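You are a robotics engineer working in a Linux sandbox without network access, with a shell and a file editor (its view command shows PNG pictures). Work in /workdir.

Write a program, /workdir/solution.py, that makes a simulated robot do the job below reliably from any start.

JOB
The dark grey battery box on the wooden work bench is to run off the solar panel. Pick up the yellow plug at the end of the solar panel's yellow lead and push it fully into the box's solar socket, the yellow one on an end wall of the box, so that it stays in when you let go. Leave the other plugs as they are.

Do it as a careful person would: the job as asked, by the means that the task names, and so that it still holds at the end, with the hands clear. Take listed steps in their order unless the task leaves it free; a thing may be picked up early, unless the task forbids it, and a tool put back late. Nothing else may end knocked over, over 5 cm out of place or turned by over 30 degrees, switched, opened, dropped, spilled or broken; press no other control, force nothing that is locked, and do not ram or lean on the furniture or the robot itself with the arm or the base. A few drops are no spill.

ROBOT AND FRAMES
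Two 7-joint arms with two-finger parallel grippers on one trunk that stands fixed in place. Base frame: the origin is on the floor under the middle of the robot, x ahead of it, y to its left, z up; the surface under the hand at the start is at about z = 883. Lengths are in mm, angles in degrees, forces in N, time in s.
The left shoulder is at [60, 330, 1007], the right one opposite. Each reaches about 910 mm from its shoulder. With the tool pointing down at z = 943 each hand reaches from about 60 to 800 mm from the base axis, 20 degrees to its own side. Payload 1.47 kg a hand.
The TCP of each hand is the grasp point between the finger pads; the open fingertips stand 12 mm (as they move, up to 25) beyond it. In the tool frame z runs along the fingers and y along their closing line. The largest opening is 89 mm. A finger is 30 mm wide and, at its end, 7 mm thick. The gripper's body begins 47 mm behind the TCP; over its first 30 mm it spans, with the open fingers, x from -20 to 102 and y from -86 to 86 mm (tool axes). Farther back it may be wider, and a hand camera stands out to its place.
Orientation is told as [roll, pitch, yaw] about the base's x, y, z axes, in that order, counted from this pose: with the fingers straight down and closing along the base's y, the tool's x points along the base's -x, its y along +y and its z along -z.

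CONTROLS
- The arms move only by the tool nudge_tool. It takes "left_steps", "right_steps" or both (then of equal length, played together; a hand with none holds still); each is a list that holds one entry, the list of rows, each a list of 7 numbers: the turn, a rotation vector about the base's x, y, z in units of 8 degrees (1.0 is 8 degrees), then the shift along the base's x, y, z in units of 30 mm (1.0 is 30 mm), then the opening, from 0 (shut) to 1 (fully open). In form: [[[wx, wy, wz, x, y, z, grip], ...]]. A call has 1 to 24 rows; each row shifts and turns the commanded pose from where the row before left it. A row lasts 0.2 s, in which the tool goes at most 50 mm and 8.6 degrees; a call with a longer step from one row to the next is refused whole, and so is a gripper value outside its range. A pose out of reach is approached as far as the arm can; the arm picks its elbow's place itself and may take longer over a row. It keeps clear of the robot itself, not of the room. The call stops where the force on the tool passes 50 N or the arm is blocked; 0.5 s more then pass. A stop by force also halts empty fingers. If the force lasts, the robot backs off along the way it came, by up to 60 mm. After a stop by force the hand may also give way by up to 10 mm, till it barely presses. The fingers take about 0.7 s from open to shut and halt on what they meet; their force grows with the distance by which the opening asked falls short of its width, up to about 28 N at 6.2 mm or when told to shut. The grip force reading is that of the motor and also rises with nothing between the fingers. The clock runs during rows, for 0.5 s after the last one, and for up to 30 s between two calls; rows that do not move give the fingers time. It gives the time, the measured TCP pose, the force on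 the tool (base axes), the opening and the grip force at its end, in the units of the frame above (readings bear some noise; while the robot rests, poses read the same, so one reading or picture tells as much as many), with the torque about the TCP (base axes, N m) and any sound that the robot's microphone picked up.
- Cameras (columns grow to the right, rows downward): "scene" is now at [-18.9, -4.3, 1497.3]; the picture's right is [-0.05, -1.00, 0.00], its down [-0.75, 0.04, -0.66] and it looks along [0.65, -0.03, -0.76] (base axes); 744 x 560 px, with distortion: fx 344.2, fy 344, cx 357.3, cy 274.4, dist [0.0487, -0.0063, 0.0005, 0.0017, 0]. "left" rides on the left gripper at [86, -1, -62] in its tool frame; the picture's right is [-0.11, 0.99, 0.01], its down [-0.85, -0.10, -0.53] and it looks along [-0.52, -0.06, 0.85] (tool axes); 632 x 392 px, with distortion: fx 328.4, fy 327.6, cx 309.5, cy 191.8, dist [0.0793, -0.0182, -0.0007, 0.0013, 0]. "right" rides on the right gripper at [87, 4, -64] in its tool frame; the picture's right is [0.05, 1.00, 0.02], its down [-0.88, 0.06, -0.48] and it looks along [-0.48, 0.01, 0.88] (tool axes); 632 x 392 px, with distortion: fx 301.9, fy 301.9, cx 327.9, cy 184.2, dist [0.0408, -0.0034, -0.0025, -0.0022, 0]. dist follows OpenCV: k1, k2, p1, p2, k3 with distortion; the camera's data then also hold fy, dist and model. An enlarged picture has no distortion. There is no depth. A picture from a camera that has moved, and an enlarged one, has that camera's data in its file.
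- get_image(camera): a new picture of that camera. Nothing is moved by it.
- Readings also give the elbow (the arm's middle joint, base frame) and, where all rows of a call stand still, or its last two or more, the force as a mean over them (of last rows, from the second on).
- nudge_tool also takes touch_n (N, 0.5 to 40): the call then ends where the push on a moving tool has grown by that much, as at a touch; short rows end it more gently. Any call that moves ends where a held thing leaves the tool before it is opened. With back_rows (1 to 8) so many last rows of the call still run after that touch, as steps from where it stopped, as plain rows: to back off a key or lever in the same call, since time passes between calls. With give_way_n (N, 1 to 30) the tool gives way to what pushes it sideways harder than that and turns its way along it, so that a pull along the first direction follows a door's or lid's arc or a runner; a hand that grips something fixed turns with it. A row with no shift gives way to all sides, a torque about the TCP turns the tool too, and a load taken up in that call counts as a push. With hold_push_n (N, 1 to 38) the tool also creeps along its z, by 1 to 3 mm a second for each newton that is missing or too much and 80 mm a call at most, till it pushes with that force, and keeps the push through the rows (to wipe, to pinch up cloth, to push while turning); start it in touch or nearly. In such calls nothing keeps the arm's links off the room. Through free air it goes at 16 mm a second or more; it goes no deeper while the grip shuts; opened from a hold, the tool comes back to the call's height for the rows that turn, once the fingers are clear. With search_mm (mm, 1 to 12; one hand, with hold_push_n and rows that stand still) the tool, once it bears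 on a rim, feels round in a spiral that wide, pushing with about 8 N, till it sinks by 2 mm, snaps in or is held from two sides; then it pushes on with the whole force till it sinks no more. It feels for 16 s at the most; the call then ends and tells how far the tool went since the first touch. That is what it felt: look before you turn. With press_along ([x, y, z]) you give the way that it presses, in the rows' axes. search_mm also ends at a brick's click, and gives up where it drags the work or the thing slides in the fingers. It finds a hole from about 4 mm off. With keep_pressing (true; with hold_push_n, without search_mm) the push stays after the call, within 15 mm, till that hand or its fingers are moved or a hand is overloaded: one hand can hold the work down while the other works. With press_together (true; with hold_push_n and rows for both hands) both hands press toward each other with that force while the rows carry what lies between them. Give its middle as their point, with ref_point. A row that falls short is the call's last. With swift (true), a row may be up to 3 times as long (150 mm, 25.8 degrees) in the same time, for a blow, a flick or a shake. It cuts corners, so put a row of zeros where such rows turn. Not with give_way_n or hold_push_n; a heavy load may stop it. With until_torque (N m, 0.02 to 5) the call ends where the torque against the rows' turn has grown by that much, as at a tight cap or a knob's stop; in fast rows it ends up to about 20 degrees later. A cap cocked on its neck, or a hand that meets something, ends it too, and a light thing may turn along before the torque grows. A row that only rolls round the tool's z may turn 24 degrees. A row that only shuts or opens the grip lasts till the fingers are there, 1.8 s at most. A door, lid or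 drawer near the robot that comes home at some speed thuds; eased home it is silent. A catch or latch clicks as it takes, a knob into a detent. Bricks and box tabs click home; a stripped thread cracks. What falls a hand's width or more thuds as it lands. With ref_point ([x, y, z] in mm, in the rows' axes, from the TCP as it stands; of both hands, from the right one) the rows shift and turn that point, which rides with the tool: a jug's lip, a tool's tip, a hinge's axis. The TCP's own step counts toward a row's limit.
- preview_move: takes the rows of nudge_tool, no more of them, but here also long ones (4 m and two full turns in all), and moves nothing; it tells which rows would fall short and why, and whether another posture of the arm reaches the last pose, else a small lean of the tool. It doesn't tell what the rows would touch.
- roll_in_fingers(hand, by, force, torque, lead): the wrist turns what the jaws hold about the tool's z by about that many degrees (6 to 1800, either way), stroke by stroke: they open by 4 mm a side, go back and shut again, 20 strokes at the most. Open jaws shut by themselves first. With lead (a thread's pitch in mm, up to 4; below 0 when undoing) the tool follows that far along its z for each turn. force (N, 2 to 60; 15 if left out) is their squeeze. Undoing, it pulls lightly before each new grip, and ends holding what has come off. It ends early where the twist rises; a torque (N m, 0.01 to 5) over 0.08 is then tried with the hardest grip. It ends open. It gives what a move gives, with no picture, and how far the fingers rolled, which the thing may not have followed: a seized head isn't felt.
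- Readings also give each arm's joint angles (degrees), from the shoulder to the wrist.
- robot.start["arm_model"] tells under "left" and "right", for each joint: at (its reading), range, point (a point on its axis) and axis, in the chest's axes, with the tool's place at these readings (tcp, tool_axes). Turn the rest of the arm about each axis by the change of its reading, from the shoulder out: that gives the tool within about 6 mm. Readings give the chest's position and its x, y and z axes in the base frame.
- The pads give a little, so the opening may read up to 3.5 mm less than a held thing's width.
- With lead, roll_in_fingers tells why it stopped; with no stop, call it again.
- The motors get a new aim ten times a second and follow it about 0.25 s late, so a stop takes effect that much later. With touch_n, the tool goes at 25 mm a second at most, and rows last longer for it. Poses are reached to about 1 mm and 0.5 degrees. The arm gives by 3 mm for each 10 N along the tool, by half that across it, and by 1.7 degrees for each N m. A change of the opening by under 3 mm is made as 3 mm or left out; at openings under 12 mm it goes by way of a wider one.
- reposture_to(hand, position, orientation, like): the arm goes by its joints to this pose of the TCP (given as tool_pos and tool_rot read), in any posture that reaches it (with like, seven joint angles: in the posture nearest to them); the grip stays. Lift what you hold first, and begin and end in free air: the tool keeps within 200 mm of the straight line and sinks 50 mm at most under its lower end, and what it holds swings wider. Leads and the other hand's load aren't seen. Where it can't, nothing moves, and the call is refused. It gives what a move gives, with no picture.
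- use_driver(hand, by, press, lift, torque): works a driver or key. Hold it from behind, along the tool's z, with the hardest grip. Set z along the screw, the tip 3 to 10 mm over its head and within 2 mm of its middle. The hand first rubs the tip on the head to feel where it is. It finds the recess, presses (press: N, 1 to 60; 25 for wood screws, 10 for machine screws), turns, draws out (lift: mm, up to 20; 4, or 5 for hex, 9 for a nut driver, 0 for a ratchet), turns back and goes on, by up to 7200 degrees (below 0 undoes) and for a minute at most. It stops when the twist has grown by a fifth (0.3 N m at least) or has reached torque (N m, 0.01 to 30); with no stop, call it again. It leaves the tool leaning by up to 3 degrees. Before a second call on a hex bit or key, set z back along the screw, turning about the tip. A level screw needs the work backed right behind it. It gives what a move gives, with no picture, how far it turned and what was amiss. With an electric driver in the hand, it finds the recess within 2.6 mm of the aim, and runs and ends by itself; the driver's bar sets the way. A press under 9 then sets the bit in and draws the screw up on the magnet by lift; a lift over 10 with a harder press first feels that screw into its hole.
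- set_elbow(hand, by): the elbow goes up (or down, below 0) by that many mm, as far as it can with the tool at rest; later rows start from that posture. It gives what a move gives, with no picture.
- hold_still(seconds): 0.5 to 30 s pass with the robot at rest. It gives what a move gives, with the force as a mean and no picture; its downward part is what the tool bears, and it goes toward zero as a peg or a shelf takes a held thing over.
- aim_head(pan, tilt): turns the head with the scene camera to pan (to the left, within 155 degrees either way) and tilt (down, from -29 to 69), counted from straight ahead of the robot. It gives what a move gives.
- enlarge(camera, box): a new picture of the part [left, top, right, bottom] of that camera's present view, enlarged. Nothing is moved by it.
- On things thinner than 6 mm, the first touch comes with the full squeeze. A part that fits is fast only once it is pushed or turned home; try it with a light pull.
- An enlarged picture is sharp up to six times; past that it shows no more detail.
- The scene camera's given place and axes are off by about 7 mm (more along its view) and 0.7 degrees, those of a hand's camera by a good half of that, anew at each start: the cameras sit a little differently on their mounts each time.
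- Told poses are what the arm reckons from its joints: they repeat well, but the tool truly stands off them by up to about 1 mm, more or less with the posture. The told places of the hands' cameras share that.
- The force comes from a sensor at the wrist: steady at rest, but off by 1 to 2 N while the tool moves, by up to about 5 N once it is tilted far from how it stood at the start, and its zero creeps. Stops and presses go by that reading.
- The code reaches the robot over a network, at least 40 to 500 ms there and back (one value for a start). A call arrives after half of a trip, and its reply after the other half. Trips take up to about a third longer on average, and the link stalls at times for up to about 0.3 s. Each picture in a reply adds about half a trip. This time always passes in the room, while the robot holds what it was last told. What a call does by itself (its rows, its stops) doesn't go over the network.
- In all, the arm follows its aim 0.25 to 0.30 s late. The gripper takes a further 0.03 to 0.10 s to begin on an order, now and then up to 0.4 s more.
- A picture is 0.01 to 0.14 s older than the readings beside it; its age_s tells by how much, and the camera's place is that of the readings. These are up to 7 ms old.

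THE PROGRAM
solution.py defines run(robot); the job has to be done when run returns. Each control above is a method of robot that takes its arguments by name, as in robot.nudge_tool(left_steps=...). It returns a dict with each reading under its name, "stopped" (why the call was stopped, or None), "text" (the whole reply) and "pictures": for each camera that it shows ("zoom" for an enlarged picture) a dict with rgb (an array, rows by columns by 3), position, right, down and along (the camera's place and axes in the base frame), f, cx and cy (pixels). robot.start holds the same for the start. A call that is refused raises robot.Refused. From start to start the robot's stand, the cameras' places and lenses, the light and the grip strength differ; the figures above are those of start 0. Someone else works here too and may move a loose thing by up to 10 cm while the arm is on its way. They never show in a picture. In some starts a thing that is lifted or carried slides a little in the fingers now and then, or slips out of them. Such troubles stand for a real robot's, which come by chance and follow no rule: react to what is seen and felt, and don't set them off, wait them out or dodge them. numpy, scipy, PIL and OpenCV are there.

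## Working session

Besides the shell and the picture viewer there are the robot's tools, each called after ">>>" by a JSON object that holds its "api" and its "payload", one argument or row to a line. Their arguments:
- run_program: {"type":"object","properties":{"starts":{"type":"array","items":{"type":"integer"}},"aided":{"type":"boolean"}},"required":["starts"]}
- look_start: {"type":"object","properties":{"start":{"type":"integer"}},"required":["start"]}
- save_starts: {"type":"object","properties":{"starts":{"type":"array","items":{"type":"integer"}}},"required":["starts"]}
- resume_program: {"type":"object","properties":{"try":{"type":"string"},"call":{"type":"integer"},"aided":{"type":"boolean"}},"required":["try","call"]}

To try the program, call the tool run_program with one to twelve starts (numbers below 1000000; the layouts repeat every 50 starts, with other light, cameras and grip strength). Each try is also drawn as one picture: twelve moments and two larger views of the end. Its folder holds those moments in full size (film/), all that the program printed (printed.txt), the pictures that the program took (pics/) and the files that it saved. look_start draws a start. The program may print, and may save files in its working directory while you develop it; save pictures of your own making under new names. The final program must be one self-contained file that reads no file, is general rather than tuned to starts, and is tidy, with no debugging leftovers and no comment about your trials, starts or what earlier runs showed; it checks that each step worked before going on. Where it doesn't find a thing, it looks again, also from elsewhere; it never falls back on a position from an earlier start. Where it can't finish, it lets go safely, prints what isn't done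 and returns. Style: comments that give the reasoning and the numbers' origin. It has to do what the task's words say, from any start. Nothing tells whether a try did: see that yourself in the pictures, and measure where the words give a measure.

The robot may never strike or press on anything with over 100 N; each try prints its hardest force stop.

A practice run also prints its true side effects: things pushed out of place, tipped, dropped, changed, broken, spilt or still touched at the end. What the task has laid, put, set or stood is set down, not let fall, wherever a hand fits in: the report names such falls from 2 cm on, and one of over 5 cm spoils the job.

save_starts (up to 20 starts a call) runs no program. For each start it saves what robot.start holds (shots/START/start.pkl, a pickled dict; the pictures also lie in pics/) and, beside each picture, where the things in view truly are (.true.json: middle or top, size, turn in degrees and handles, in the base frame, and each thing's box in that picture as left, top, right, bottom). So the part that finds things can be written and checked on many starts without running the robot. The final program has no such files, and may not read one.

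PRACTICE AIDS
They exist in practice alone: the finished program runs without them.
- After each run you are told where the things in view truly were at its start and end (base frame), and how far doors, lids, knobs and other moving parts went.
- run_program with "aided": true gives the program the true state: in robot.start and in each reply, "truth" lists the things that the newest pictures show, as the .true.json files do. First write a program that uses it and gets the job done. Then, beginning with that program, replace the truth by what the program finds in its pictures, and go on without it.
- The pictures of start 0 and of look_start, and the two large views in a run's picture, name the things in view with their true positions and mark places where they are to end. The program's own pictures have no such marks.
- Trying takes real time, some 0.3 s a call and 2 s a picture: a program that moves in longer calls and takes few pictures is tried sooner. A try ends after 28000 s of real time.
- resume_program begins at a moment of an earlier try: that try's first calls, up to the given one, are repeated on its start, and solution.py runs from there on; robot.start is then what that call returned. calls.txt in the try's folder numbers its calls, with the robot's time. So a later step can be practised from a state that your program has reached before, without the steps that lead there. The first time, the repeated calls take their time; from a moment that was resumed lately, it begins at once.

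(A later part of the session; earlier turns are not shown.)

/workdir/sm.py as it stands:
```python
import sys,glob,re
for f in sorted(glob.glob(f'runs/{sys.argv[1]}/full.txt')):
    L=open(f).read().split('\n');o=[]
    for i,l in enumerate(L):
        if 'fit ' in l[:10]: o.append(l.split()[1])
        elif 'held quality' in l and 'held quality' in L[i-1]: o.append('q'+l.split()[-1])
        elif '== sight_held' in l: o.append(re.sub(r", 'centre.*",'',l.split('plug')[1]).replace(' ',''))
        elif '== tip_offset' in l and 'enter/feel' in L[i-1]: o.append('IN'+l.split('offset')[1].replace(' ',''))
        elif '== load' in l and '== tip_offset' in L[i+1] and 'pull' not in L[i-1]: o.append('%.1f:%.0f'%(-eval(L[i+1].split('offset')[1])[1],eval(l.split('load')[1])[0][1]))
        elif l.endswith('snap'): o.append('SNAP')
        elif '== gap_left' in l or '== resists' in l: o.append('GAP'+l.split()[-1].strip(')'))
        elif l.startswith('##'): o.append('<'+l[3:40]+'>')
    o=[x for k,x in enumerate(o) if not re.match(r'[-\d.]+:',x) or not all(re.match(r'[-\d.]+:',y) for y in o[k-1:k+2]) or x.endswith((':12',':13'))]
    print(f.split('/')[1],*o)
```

```bash
cd /workdir && python sm.py '021*' | cut -c1-330; grep -B1 -H "left the tool" runs/021*/full.txt | grep -v "##" | grep "left the tool" | cut -c6-190; for s in 12 15 20 25; do grep -E "PIC.*(bench_views|hold_box)" runs/021_start$s/full.txt | sed -e 's/pick_up.find_plug.bench_views.//' -e 's/ sock .*//' | cut -c4-170; echo; done
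```

```text
021_start11 1.69 1.77 1.45 0.97 0.93 1.14 1.39 1.15 q1.49 ([-27.8,-0.4,22.6],5.2 IN[0.7,-3.0,-0.2] 3.0:1 5.0:12 5.9:12 SNAP 7.9:12 9.4:13 9.4:18 1.07 GAP-0.1 1.14 GAP-0.1 <Done: the yellow plug is home in the >
021_start12 1.84 1.91 1.33 1.09 0.94 1.00 <Setback: stopped in row 4 (left hand)> 1.13 0.92 0.95 <Setback: stopped in row 4 (left hand)> 1.13 0.93 0.99 1.26 0.96 q1.02 ([-29.4,0.3,24.7],8.8 IN[0.5,-2.6,-0.4] 2.6:1 4.4:13 6.2:22 SNAP 10.0:19 12.3:26 0.98 GAP0.1 1.09 GAP0.1 <Done: the yellow plug is home in the >
021_start13 1.83 1.85 1.41 1.02 0.94 0.96 1.70 0.97 q1.29 ([-28.6,-0.1,24.5],8.3 IN[0.3,-2.0,-0.4] 2.0:1 3.7:12 4.0:13 4.2:14 SNAP 8.4:12 8.4:19 0.94 GAP-0.1 1.08 GAP-0.0 <Done: the yellow plug is home in the >
021_start15 1.90 1.97 1.45 1.04 0.98 1.26 <Setback: stopped in row 5 (left hand)> <Laying the plug where it can be picke> 1.06 0.92 1.23 <Setback: stopped in row 4 (left hand)> 1.02 0.91 1.23 <Setback: stopped in row 4 (left hand)> 1.03 0.89 1.23 1.29 1.13 q1.30 ([-29.4,0.4,24.7],4.5 IN[0.0,-2.0,0.2] 2.0:1 3.6:12 3.9:13 4.9:17 S
021_start19 1.90 1.99 1.07 <Laying the plug where it can be picke> 1.21 1.04 0.89 1.11 1.72 1.14 q1.25 ([-29.1,-0.1,24.5],5.8 IN[0.3,-3.9,0.1] 3.9:-1 6.0:9 SNAP 7.9:9 9.4:12 9.3:14 1.11 GAP-0.2 1.17 GAP-0.2 <Done: the yellow plug is home in the >
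021_start20 1.78 1.87 1.08 <Laying the plug where it can be picke> 1.18 0.97 0.96 1.03 <Setback: stopped in row 4 (left hand)> 1.07 0.94 1.04 1.48 1.06 q1.26 ([-28.5,-1.3,24.3],8.9 IN[0.3,-0.4,-0.7] 0.4:-0 4.5:12 4.9:14 SNAP 8.2:12 8.9:18 1.04 GAP-0.0 1.15 GAP0.1 <Done: the yellow plug is home in the >
021_start21 1.91 1.89 1.43 <Laying the plug where it can be picke> 1.26 1.05 0.95 1.08 1.79 1.06 q1.41 ([-29.4,-0.1,24.6],8.3 IN[0.5,-3.4,-0.1] 3.4:0 7.8:10 SNAP 9.2:11 9.2:15 1.04 GAP-0.0 1.11 GAP-0.1 <Done: the yellow plug is home in the >
021_start25 1.90 1.69 1.50 <Laying the plug where it can be picke> 0.94 0.96 1.22 <Setback: stopped in row 4 (left hand)> 1.10 1.01 1.29 0.71 1.12 1.01 1.12 q1.40 ([-29.9,0.3,24.1],5.1 IN[0.1,-0.5,0.1] 0.5:0 4.5:12 5.2:14 SNAP 8.7:10 9.1:13 9.1:18 1.08 GAP-0.1 1.17 GAP-0.2 <Done: the yellow plug is home in the >
021_start12/full.txt:32 carry/step_back/move l 53.3 [528.8, 57.4, 972.0] [-0.2, -4.9, -7.1] F [0.0, 0.3, -0.3] o 0.0 23.2 q [41, 10, -11, 104, 0, 60, -156] stopped in row 4 (left hand):
021_start12/full.txt:57 carry/step_back/move l 97.2 [531.1, 59.1, 972.4] [0.1, -4.9, 0.1] F [0.0, 0.2, -0.1] o 0.0 22.6 q [37, 10, -7, 103, -1, 61, -149] stopped in row 4 (left hand): t
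021_start15/full.txt:37 carry/travel/move l 70.3 [581.2, -15.8, 1006.2] [0.1, -34.9, 19.7] F [-0.5, 0.7, 0.4] o 0.0 22.5 q [38, 17, 4, 96, -39, 55, -97] stopped in row 5 (left hand): th
021_start15/full.txt:82 carry/step_back/move l 158.9 [450.7, -28.4, 981.2] [-0.4, -4.7, 82.5] F [-0.1, -0.3, 0.1] o 0.0 22.9 q [26, 14, 20, 97, -9, 72, -48] stopped in row 4 (left hand)
021_start15/full.txt:107 carry/step_back/move l 208.8 [451.8, -21.4, 982.7] [0.1, -4.7, 97.2] F [-0.3, -0.2, 0.4] o 0.0 22.4 q [23, 14, 21, 96, -8, 73, -35] stopped in row 4 (left hand)
021_start20/full.txt:52 carry/step_back/move l 92.8 [569.1, 84.3, 979.1] [-0.2, -5.1, 14.9] F [0.2, -0.1, 0.5] o 0.0 23.1 q [25, 15, 1, 97, -4, 64, -136] stopped in row 4 (left hand): t
021_start25/full.txt:50 carry/step_back/move l 80.5 [541.8, 157.0, 981.5] [0.0, -4.7, 30.0] F [0.0, -0.1, -0.4] o 0.0 22.0 q [25, 5, -4, 108, -3, 62, -127] stopped in row 4 (left hand):
PIC 5 survey scene | plug [538.0, 59.0, 884.0] hd -11.0 tilt 90 inhand [-122.3, -277.7, 265.6] relsock [-174.2, 185.4, -63.0]
PIC 8 hold_box/sight_socket right | plug [538.0, 59.0, 884.0] hd -11.0 tilt 90 inhand [-6.2, -0.2, 20.7] relsock [-174.2, 185.4, -63.0]
PIC 9 survey scene | plug [539.0, 61.0, 884.0] hd -4.0 tilt 90 inhand [-124.1, -274.1, 265.4] relsock [-173.1, 187.3, -63.0]
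PIC 12 hold_box/sight_socket right | plug [539.0, 61.0, 884.0] hd -4.0 tilt 90 inhand [-5.9, -0.3, 21.0] relsock [-173.1, 187.3, -63.0]
PIC 13 survey scene | plug [552.0, 65.0, 884.0] hd 4.0 tilt 90 inhand [-137.0, -274.7, 264.0] relsock [-159.9, 190.6, -63.0]
PIC 16 hold_box/sight_socket right | plug [552.0, 65.0, 884.0] hd 4.0 tilt 90 inhand [-5.4, -0.5, 20.7] relsock [-159.9, 190.6, -63.0]

PIC 5 survey scene | plug [508.0, 29.0, 892.0] hd 38.0 tilt 90 inhand [-81.7, -292.7, 260.1] relsock [-266.5, 168.0, -62.0]
PIC 8 hold_box/sight_socket right | plug [508.0, 29.0, 892.0] hd 38.0 tilt 90 inhand [-5.3, 0.1, 21.3] relsock [-266.5, 168.0, -62.0]
PIC 9 survey scene | plug [604.0, -7.0, 893.0] hd 26.0 tilt 86 inhand [-157.5, -357.8, 260.3] relsock [-173.3, 125.4, -61.0]
PIC 11 survey scene | plug [461.0, -23.0, 892.0] hd 86.0 tilt 90 inhand [-18.0, -325.3, 259.3] relsock [-317.0, 119.4, -62.0]
PIC 14 hold_box/sight_socket right | plug [461.0, -23.0, 892.0] hd 86.0 tilt 90 inhand [-5.4, 0.0, 21.4] relsock [-317.0, 119.4, -62.0]
PIC 15 survey scene | plug [461.0, -17.0, 892.0] hd 95.0 tilt 90 inhand [-18.0, -319.3, 258.4] relsock [-316.6, 125.4, -62.0]
PIC 18 hold_box/sight_socket right | plug [461.0, -17.0, 892.0] hd 95.0 tilt 90 inhand [-4.6, -0.2, 21.3] relsock [-316.6, 125.4, -62.0]
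PIC 19 survey scene | plug [465.0, -9.0, 892.0] hd 98.0 tilt 90 inhand [-23.6, -314.0, 257.3] relsock [-312.1, 133.1, -62.0]
PIC 22 hold_box/sight_socket right | plug [464.0, -9.0, 892.0] hd 98.0 tilt 90 inhand [-5.8, 0.5, 21.6] relsock [-313.1, 133.2, -62.0]

PIC 5 survey scene | plug [565.0, 42.0, 888.0] hd -23.0 tilt 90 inhand [-139.5, -300.9, 264.2] relsock [-182.4, 188.7, -63.0]
PIC 7 survey scene | plug [572.0, 85.0, 888.0] hd 18.0 tilt 90 inhand [-160.9, -264.6, 263.2] relsock [-177.7, 232.0, -63.0]
PIC 10 hold_box/sight_socket right | plug [573.0, 85.0, 889.0] hd 18.0 tilt 90 inhand [-6.8, -0.2, 21.4] relsock [-176.7, 232.1, -62.0]
PIC 11 survey scene | plug [578.0, 73.0, 889.0] hd 2.0 tilt 90 inhand [-162.3, -277.8, 259.2] relsock [-171.1, 220.4, -62.0]
PIC 14 hold_box/sight_socket right | plug [579.0, 72.0, 888.0] hd 2.0 tilt 90 inhand [-6.5, 0.1, 22.5] relsock [-170.0, 219.4, -63.0]

PIC 5 survey scene | plug [566.0, 117.0, 891.0] hd -29.0 tilt 90 inhand [-167.0, -233.5, 259.0] relsock [-188.5, 165.6, -62.0]
PIC 7 survey scene | plug [551.0, 160.0, 891.0] hd 32.0 tilt 90 inhand [-166.0, -187.9, 259.4] relsock [-200.5, 209.5, -62.0]
PIC 10 hold_box/sight_socket right | plug [551.0, 159.0, 891.0] hd 32.0 tilt 90 inhand [-6.6, -0.3, 21.7] relsock [-200.5, 208.5, -62.0]
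PIC 11 survey scene | plug [558.0, 134.0, 891.0] hd 10.0 tilt 90 inhand [-162.3, -214.9, 257.8] relsock [-195.3, 183.1, -62.0]
PIC 14 hold_box/sight_socket right | plug [558.0, 134.0, 891.0] hd 11.0 tilt 90 inhand [-7.3, 0.2, 21.6] relsock [-195.3, 183.1, -62.0]
```

```bash
cd /workdir && wc main.py && sed -n 1,420p main.py
```

```text
 1018  5974 47571 main.py
"""Plug the solar panel's yellow lead into the battery box's yellow socket.

The left hand takes the plug off the bench from above, lies over on its side
and pushes the plug in. The box slides more easily than the plug goes home, so
the right hand holds it down meanwhile. That also puts the right camera above
the socket, while the left one looks along the plug from behind.

Things are found by their colour, and then measured by laying the outline of
their shape on the edges in an enlarged picture. Units: mm, degrees, N.
"""
import cv2
import numpy as np
from scipy import ndimage, optimize
from scipy.spatial.transform import Rotation

X, Y, Z = np.eye(3)

# Round parts as (distance behind the front, radius), measured in close pictures.
PLUG = [(0, 2.55), (9, 2.55), (9, 4.25), (10.3, 5.4), (31, 5.4), (31.6, 4.3),
        (32.3, 4.7), (42.6, 3.6), (43.4, 2.3)]
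SOCKET = [(0, 2.85), (0, 4.52), (0, 11.45), (1.1, 12.4), (9.15, 12.4),
          (9.15, 14.3), (12, 14.3)]
RING = SOCKET[:2]               # the metal ring round the socket's hole
BARREL, PLUG_LENGTH, PLUG_RADIUS = 9.0, 44.0, 5.5

# The box, measured from the middle of the socket's face: x along the end wall,
# away from the robot; y out of the socket; z up.
SOCKET_HEIGHT = 68.0            # above the bench
BOX_FOOTPRINT = np.array([[-105, -280], [30, 0]])
LID_SPOT = np.array([5, -30, 100.0])    # flat place between lid's end and handle

# From the robot's description. The bench's height only aims the first look.
ROUGH_BENCH = 883.0
LEFT_SHOULDER = np.array([60, 330, 1007.0])
FULL_OPENING = 89.0
PAD_HALF_WIDTH, FINGERTIP = 15.0, 25.0
REACH = 655.0                   # level, from the shoulder, fingers down at HOVER

NARROW = 19.0                   # opening with 4 mm to spare each side of the plug
HOVER = 70.0                    # over the grasp: clears the leads and the panel
LEAN = 5.0                      # of the plug in the hand; keeps the hand off the wall
PROUD = 5.0                     # of the plug's body; keeps the pads off the socket
HOLD_FORCE = 34.0               # on the lid, close to the 38 N the arm can keep up
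MAX_PUSH = 38.0                 # push fits take up to about 35 N
ON_BODY, ON_LEAD = (9, 12.5), (1, 6)    # openings that the fingers read when shut on these
HOME_GAP = 0.8                  # of bare barrel; the pictures measure it to about 0.4 mm

COARSE, FINE = 2.5, 1.2         # blur (px) for searching and for measuring edges
YELLOW = 0.28                   # yellowness that tells yellow plastic from the others


class Setback(Exception):
    """A step did not work out, so the job has to be taken up afresh."""


# ---------------------------------------------------------------- geometry

def unit(v):
    return v / np.linalg.norm(v, axis=-1, keepdims=True)


def turn(axis, degrees):
    return Rotation.from_rotvec(np.radians(degrees) * axis).as_matrix()


def heading(v):
    return np.degrees(np.arctan2(v[1], v[0]))


def level(degrees):
    """The level unit vector with this heading."""
    return turn(Z, degrees) @ X


def attitude(yaw, lean=0.0):
    """Tool axes with the fingers down, leaning forward toward the yaw."""
    return turn(Z, yaw) @ turn(Y, -lean) @ np.diag([-1.0, 1, -1])


def grid(*axes):
    return np.stack(np.meshgrid(*axes, indexing="ij"), -1).reshape(-1, len(axes))


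def span(half, step):
    count = np.ceil(half / step)
    return np.arange(-count, count + 1) * step


def climb(score, count):
    """Nearest peak of a score over variables that are scaled to unit steps."""
    simplex = np.vstack([np.zeros(count), np.eye(count)])
    best = optimize.minimize(lambda x: -score(x), simplex[0], method="Nelder-Mead",
                             options=dict(initial_simplex=simplex, xatol=0.03, fatol=1e-3))
    return -best.fun, best.x


# ------------------------------------------------------------------ seeing

def blur(image, sigma):
    return cv2.GaussianBlur(image, (0, 0), sigma)


def sample(image, uv):
    uv = uv.astype(np.float32)
    return cv2.remap(image, uv[..., 0], uv[..., 1], cv2.INTER_LINEAR)


class View:
    """An enlarged picture, which has no distortion, with its camera."""

    def __init__(self, picture, correction):
        self.rgb = picture["rgb"].astype(np.float32)
        self.eye = np.array(picture["position"], float) + correction
        self.axes = np.array([picture[k] for k in ("right", "down", "along")], float)
        self.f = picture["f"]
        self.centre = np.array([picture["cx"], picture["cy"]])
        # Yellow plastic gives 0.55 to 0.8 here (0.4 in deep shade), wood 0.2 to 0.4
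        # and the other plastics about 0. The 6 calms the grain in dark places.
        r, g, b = cv2.split(blur(self.rgb, 1))
        self.yellow = (np.minimum(r, g) - b) / (np.maximum(r, g) + 6)
        self.edges = {sigma: self._edges(sigma) for sigma in (COARSE, FINE)}

    def _edges(self, sigma):
        """Edge direction as cosine and sine of twice its angle, so that light to
        dark equals dark to light. Strength counts against the neighbourhood:
        a crisp edge stands out however faint it is, a soft shadow doesn't."""
        gy, gx = np.gradient(blur(np.sqrt(self.rgb + 4), sigma), axis=(0, 1))
        xx, yy, xy = (gx * gx).sum(2), (gy * gy).sum(2), (gx * gy).sum(2)
        energy = xx + yy + 1e-9
        scale = np.sqrt(energy * (blur(energy, 4 * sigma) + 4 * np.median(energy)))
        return (xx - yy) / scale, 2 * xy / scale

    def project(self, points):
        seen = (points - self.eye) @ self.axes.T
        return self.centre + self.f * seen[..., :2] / np.maximum(seen[..., 2:], 1)

    def at_height(self, uv, z):
        ray = np.append((uv - self.centre) / self.f, 1) @ self.axes
        return self.eye + ray * (z - self.eye[2]) / ray[2]

    def yellowness(self, points):
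        """The mean over each row of points."""
        return sample(self.yellow, self.project(points).reshape(-1, points.shape[-2], 2)).mean(1)

    def match(self, outline, shifts, sigma):
        """How well an outline lies on edges after each shift: about 0 by chance,
        about 1 where it all fits. An outline is an array of short strokes."""
        shifts = np.atleast_2d(shifts)
        ends = self.project(outline + shifts.mean(0))
        du, dv = (ends[:, 1] - ends[:, 0]).T
        length = np.hypot(du, dv) + 1e-9
        uv = self.project(outline[:, 0] + shifts[:, None])
        cos, sin = (sample(field, uv) for field in self.edges[sigma])
        return (cos @ ((dv * dv - du * du) / length) - sin @ (2 * du * dv / length)) / length.sum()


def strokes(points, directions):
    return np.stack([points, points + 0.1 * unit(directions)], 1)


def line(a, b, count):
    a, b = np.array(a, float), np.array(b, float)
    return strokes(np.linspace(a, b, count), b - a)


def round_outline(profile, axis, eye, step=0.7):
    """Visible rims and flanks of a round part whose front is at the origin and
    faces along the axis."""
    profile = np.array(profile)
    ahead = eye @ axis
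    aside = eye - ahead * axis
    off_axis = np.linalg.norm(aside)
    parts = []
    for back, radius in profile:
        angle = np.linspace(0, 2 * np.pi, int(2 * np.pi * radius / step), endpoint=False)
        radial = np.c_[np.cos(angle), np.sin(angle), 0 * angle]
        parts.append(strokes(radius * radial - back * Z, np.cross(Z, radial)))
    for (b0, r0), (b1, r1) in zip(profile, profile[1:]):
        if b1 - b0 < 1.2:
            continue
        # A cone's flanks are the two lines where the sight grazes it.
        cos = (r0 - (r1 - r0) / (b1 - b0) * (ahead + b0)) / off_axis
        if abs(cos) < 1:
            for side in (1, -1):
                radial = cos * X + side * np.sqrt(1 - cos * cos) * Y
                parts.append(line(r0 * radial - b0 * Z, r1 * radial - b1 * Z,
                                  int((b1 - b0) / step) + 2)[1:-1])
    outline = np.vstack(parts)
    points = outline[:, :1]
    sight = points + unit([off_axis, 0, ahead] - points) * np.arange(0.5, 30, 0.5)[:, None]
    solid = np.interp(-sight[..., 2], *profile.T, left=0, right=0)
    hidden = (np.hypot(sight[..., 0], sight[..., 1]) < solid - 0.05).any(1)
    return outline[~hidden] @ np.array([unit(aside), np.cross(axis, unit(aside)), axis])


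def finger_outline(opening):
    """Both fingers as their own camera sees them, in tool axes: tip, back,
    knuckle's top, knuckle's back and pad's edge (y from the pad's face)."""
    sides = [((14, 2.5, 24), (14, 6.3, 24)), ((15, 6.8, 21), (15, 6.8, 11)),
             ((6, 8.3, 15), (6, 12.4, 15)), ((8.8, 13.2, 10), (8.8, 13.2, -5)),
             ((10, 0, 24), (-12, 0, 24))]
    finger = np.vstack([line(a, b, 14) for a, b in sides]) + opening / 2 * Y
    return np.vstack([finger, finger * [1, -1, 1]])


def fit(view, outline_at, guess, across, along, yaws=(0,)):
    """Find a shape within so many mm of a guess, across and along the sight; its
    size in the picture tells the distance. outline_at(yaw, eye) draws it about
    the origin. Gives the score, the place and the yaw."""
    distance = np.linalg.norm(guess - view.eye)
    ray = unit(guess - view.eye)
    side = unit(np.cross(ray, view.axes[1]))
    basis = np.array([side, np.cross(ray, side), ray])
    steps = span(across, 2.2 * distance / view.f)
    plane = grid(steps, steps) @ basis[:2]
    found = []
    for yaw in yaws:
        outline = outline_at(yaw, view.eye - guess)[::2]
        for depth in span(along, 0.02 * distance):
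            places = guess + depth * ray + plane
            scores = view.match(outline, places, COARSE)
            found.append((scores.max(), places[scores.argmax()], yaw))
    score, place, yaw = max(found, key=lambda entry: entry[0])
    scaled = basis * [[0.2], [0.2], [1.5]]
    free = len(yaws) > 1
    for sigma in (COARSE, FINE):
        outline = outline_at(yaw, view.eye - place)
        score, x = climb(lambda x: view.match(outline @ turn(Z, free * x[3]).T,
                                              place + x[:3] @ scaled, sigma)[0], 4)
        place, yaw = place + x[:3] @ scaled, yaw + free * x[3]
    return score, place, yaw


def fit_round(view, profile, guess, axis, across, along, yaws=(0,)):
    """Fit a round part that lies level. Gives the score, its front and its axis."""
    score, front, yaw = fit(view, lambda a, eye: round_outline(profile, turn(Z, a) @ axis, eye),
                            guess, across, along, yaws)
    return score, front, turn(Z, yaw) @ axis


def socket_blobs(view, z):
    """Where yellow blobs lie against the dark box, if they are at height z; the
    likeliest first."""
    grey = view.rgb.mean(2)
    scale = view.f / np.linalg.norm(view.at_height(np.array(grey.shape[::-1]) / 2, z) - view.eye)
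    # A blur of 3 mm bridges the glint on the socket and fades the thin lead.
    yellow = blur(view.yellow, 3 * scale)
    peak = ndimage.maximum_filter(yellow, int(36 * scale))
    labels, _ = ndimage.label(yellow > 0.85 * peak)
    dark = blur(np.float32((view.yellow < 0.2) & (grey < np.percentile(grey, 70))), 15 * scale)
    blobs = []
    for v, u in np.argwhere((yellow == peak) & (yellow > 0.36) & (dark > 0.07)):
        middle = np.argwhere(labels == labels[v, u]).mean(0)[::-1]
        blobs.append((yellow[v, u] + min(dark[v, u], 0.15), view.at_height(middle, z)))
    return [place for _, place in sorted(blobs, key=lambda blob: -blob[0])]


class BenchMap:
    """A picture laid flat on the bench, at a pixel a mm, indexed [x, y]."""
    CORNER, SIZE = np.array([300, -350]), 700

    def __init__(self, view, bench):
        self.z = bench + PLUG_RADIUS
        ticks = np.arange(self.SIZE)
        points = grid(ticks + self.CORNER[0], ticks + self.CORNER[1], [self.z])
        uv = view.project(points).reshape(self.SIZE, self.SIZE, 2)
        colour = sample(view.yellow, uv)
        red, green, _ = cv2.split(sample(blur(view.rgb, 0.7), uv))
        wood = cv2.medianBlur((255 * colour.clip(0, 1)).astype(np.uint8), 41) / np.float32(255)
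        usual = np.median(wood[wood > 0.08])
        self.yellow = np.clip((colour - np.maximum(wood, usual) - 0.05) / 0.2, 0, 1)
        # Whatever is greyer, redder or much darker than the wood around it, but
        # for the shade under the yellow plug itself.
        dark = green < 0.45 * cv2.medianBlur(green.astype(np.uint8), 41)
        self.clutter = np.float32((colour < 0.6 * wood) | (wood < 0.08) | (green < 0.55 * red)
                                  | dark & (blur(self.yellow, 2) < 0.05))

    def read(self, layer, points):
        index = np.moveaxis(points[..., :2] - self.CORNER, -1, 0)
        return ndimage.map_coordinates(layer, index, order=1)

    def find_plug(self, socket_seen_at):
        """Tip and axis of the thick yellow end of the lead, or None."""
        offsets = grid(span(36, 1), span(36, 1), [0])
        scores = []
        yaws = np.arange(0, 360, 7.5)
        for yaw in yaws:
            ahead, aside = offsets @ level(yaw), abs(offsets @ level(yaw + 90))
            # From the body's middle: it is all yellow, so is the thinner end
            # behind it, and there is no yellow beside it or before it.
            body = (abs(ahead) < 10) & (aside < 4.8)
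            tail = (ahead < -11) & (ahead > -32) & (aside < 2.2)
            beside = (abs(ahead) < 11) & (aside > 7.5) & (aside < 11)
            before = (ahead > 12) & (ahead < 21) & (aside < 6)
            kernel = (body / body.sum() + 0.4 * tail / tail.sum()
                      - 0.6 * beside / beside.sum() - 0.6 * before / before.sum())
            scores.append(cv2.filter2D(self.yellow, -1, kernel.reshape(73, 73)))
        scores = np.array(scores)
        sx, sy = np.clip(socket_seen_at[:2] - self.CORNER, 20, self.SIZE).astype(int)
        scores[:, sx - 20:sx + 20, sy - 20:sy + 12] = 0
        k, x, y = np.unravel_index(scores.argmax(), scores.shape)
        if scores[k, x, y] < 0.9:       # of 1.4; the bare lead's end gives 0.8
            return None
        axis = level(yaws[k])
        middle = np.append(self.CORNER + [x, y], self.z)
        tip = middle + 20 * axis
        ends = [tuple(int(c) for c in (p[:2] - self.CORNER)[::-1]) for p in (middle, tip)]
        cv2.line(self.clutter, *ends, 0, 12)    # its own barrel is no obstacle
        return tip, axis

    def holds(self, tip, axis):
        """Places to take hold of: the plug's body, then on along its lead. Yields
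        the length from the tip, the place and the direction toward the tip."""
        for length in (20, 15, 25, 10, 30, 5):
            yield length, tip - length * axis, axis
        yellow = blur(self.yellow, 1.2)
        place = tip - PLUG_LENGTH * axis
        for length in np.arange(PLUG_LENGTH + 5, 450, 5):
            ways = np.array([turn(Z, bend) @ axis for bend in span(36, 6)])
            support = self.read(yellow, place - ways[:, None] * np.arange(3, 16, 2)[:, None]).mean(1)
            if support.max() < 0.15:
                return
            axis = unit(ways[support > 0.95 * support.max()].mean(0))
            place = place - 5 * axis
            if length > PLUG_LENGTH + PAD_HALF_WIDTH:
                yield length, place, axis

    def pads_fit(self, place, axis):
        """Whether both fingers come down on bare wood there. They stand 9.5 to
        16.5 mm from the middle; a lead under one would hold them too high."""
        frame = np.array([axis, np.cross(Z, axis)])
        under = grid(span(PAD_HALF_WIDTH + 1, 1), span(17, 1))
        pads = under[abs(under[:, 1]) >= 11]
        return (self.read(self.clutter, place + under @ frame).sum() < 6
                and (self.read(self.yellow, place + pads @ frame) > 0.6).sum() < 6)


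# ------------------------------------------------------------------ moving

class Link:
    """The robot, with its newest readings."""

    def __init__(self, robot):
        self.robot, self.readings = robot, robot.start

    def do(self, control, **arguments):
        try:
            reply = getattr(self.robot, control)(**arguments)
        except self.robot.Refused as refusal:
            raise Setback(f"{control} was refused: {refusal}")
        if "left_tool_pos" in reply:
            self.readings = reply
        return reply

    def enlarge(self, camera, middle, half_width, correction):
        height, width = self.robot.start["pictures"][camera]["rgb"].shape[:2]
        half_width = np.clip(half_width, width / 12, width / 2)    # sharp up to six times
        half = np.array([half_width, half_width * height / width])
        middle = np.clip(middle, half, [width, height] - half)
        box = [int(edge) for edge in (*(middle - half), *(middle + half))]
        return View(self.do("enlarge", camera=camera, box=box)["pictures"]["zoom"], correction)


class Hand:
    def __init__(self, link, name):
        self.link, self.name = link, name
        self.asked_opening = NARROW
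        self.trail = []                 # poses in free air that lead back out
        self.lens = link.robot.start["pictures"][name]
        self.camera_place = (self.lens["position"] - self.pos) @ self.rot
        self.camera_axes = np.array([self.lens[k] for k in ("right", "down", "along")]) @ self.rot
        self.camera_error = np.zeros(3)
        self.unloaded = np.zeros(3)

    def read(self, key):
        return np.array(self.link.readings[f"{self.name}_{key}"], float)

    @property
    def pos(self):
        return self.read("tool_pos")

    @property
    def rot(self):
        return Rotation.from_euler("xyz", self.read("tool_rot"), degrees=True).as_matrix() @ attitude(0)

    @property
    def holding(self):
        return self.asked_opening == 0 and self.read("opening") > 1

    def nudge(self, shift=(0, 0, 0), rotation=(0, 0, 0), rows=1, **options):
        """Shift and turn in equal rows. Gives why it was stopped, or None."""
        row = [float(v) for v in (*np.divide(rotation, 8 * rows), *np.divide(shift, 30 * rows),
                                  self.asked_opening / FULL_OPENING)]
        for done in range(0, rows, 24):
            steps = {f"{self.name}_steps": [[row] * min(24, rows - done)]}
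            stopped = self.link.do("nudge_tool", **steps, **options)["stopped"]
            if stopped:
                return stopped
        return None

    def move(self, pos, rot=None, step=35.0, **options):
        """Go straight to a pose through free air."""
        shift = pos - self.pos
        rotation = np.zeros(3)
        if rot is not None:
            rotation = np.degrees(Rotation.from_matrix(rot @ self.rot.T).as_rotvec())
        rows = int(max(np.linalg.norm(shift) / step, np.linalg.norm(rotation) / 7.5)) + 1
        stopped = self.nudge(shift, rotation, rows, **options)
        if stopped:
            raise Setback(stopped)

    def travel(self, pos, rot, **options):
        """Move, noting the way back. The arm lets its elbow sag toward the bench
        as the upper arm (joint 3) rolls, so the elbow is raised again."""
        self.trail.append((self.pos, self.rot))
        self.move(pos, rot, **options)
        self.raise_elbow()

    def raise_elbow(self):
        if abs(self.read("joint angles")[2]) > 10:
```

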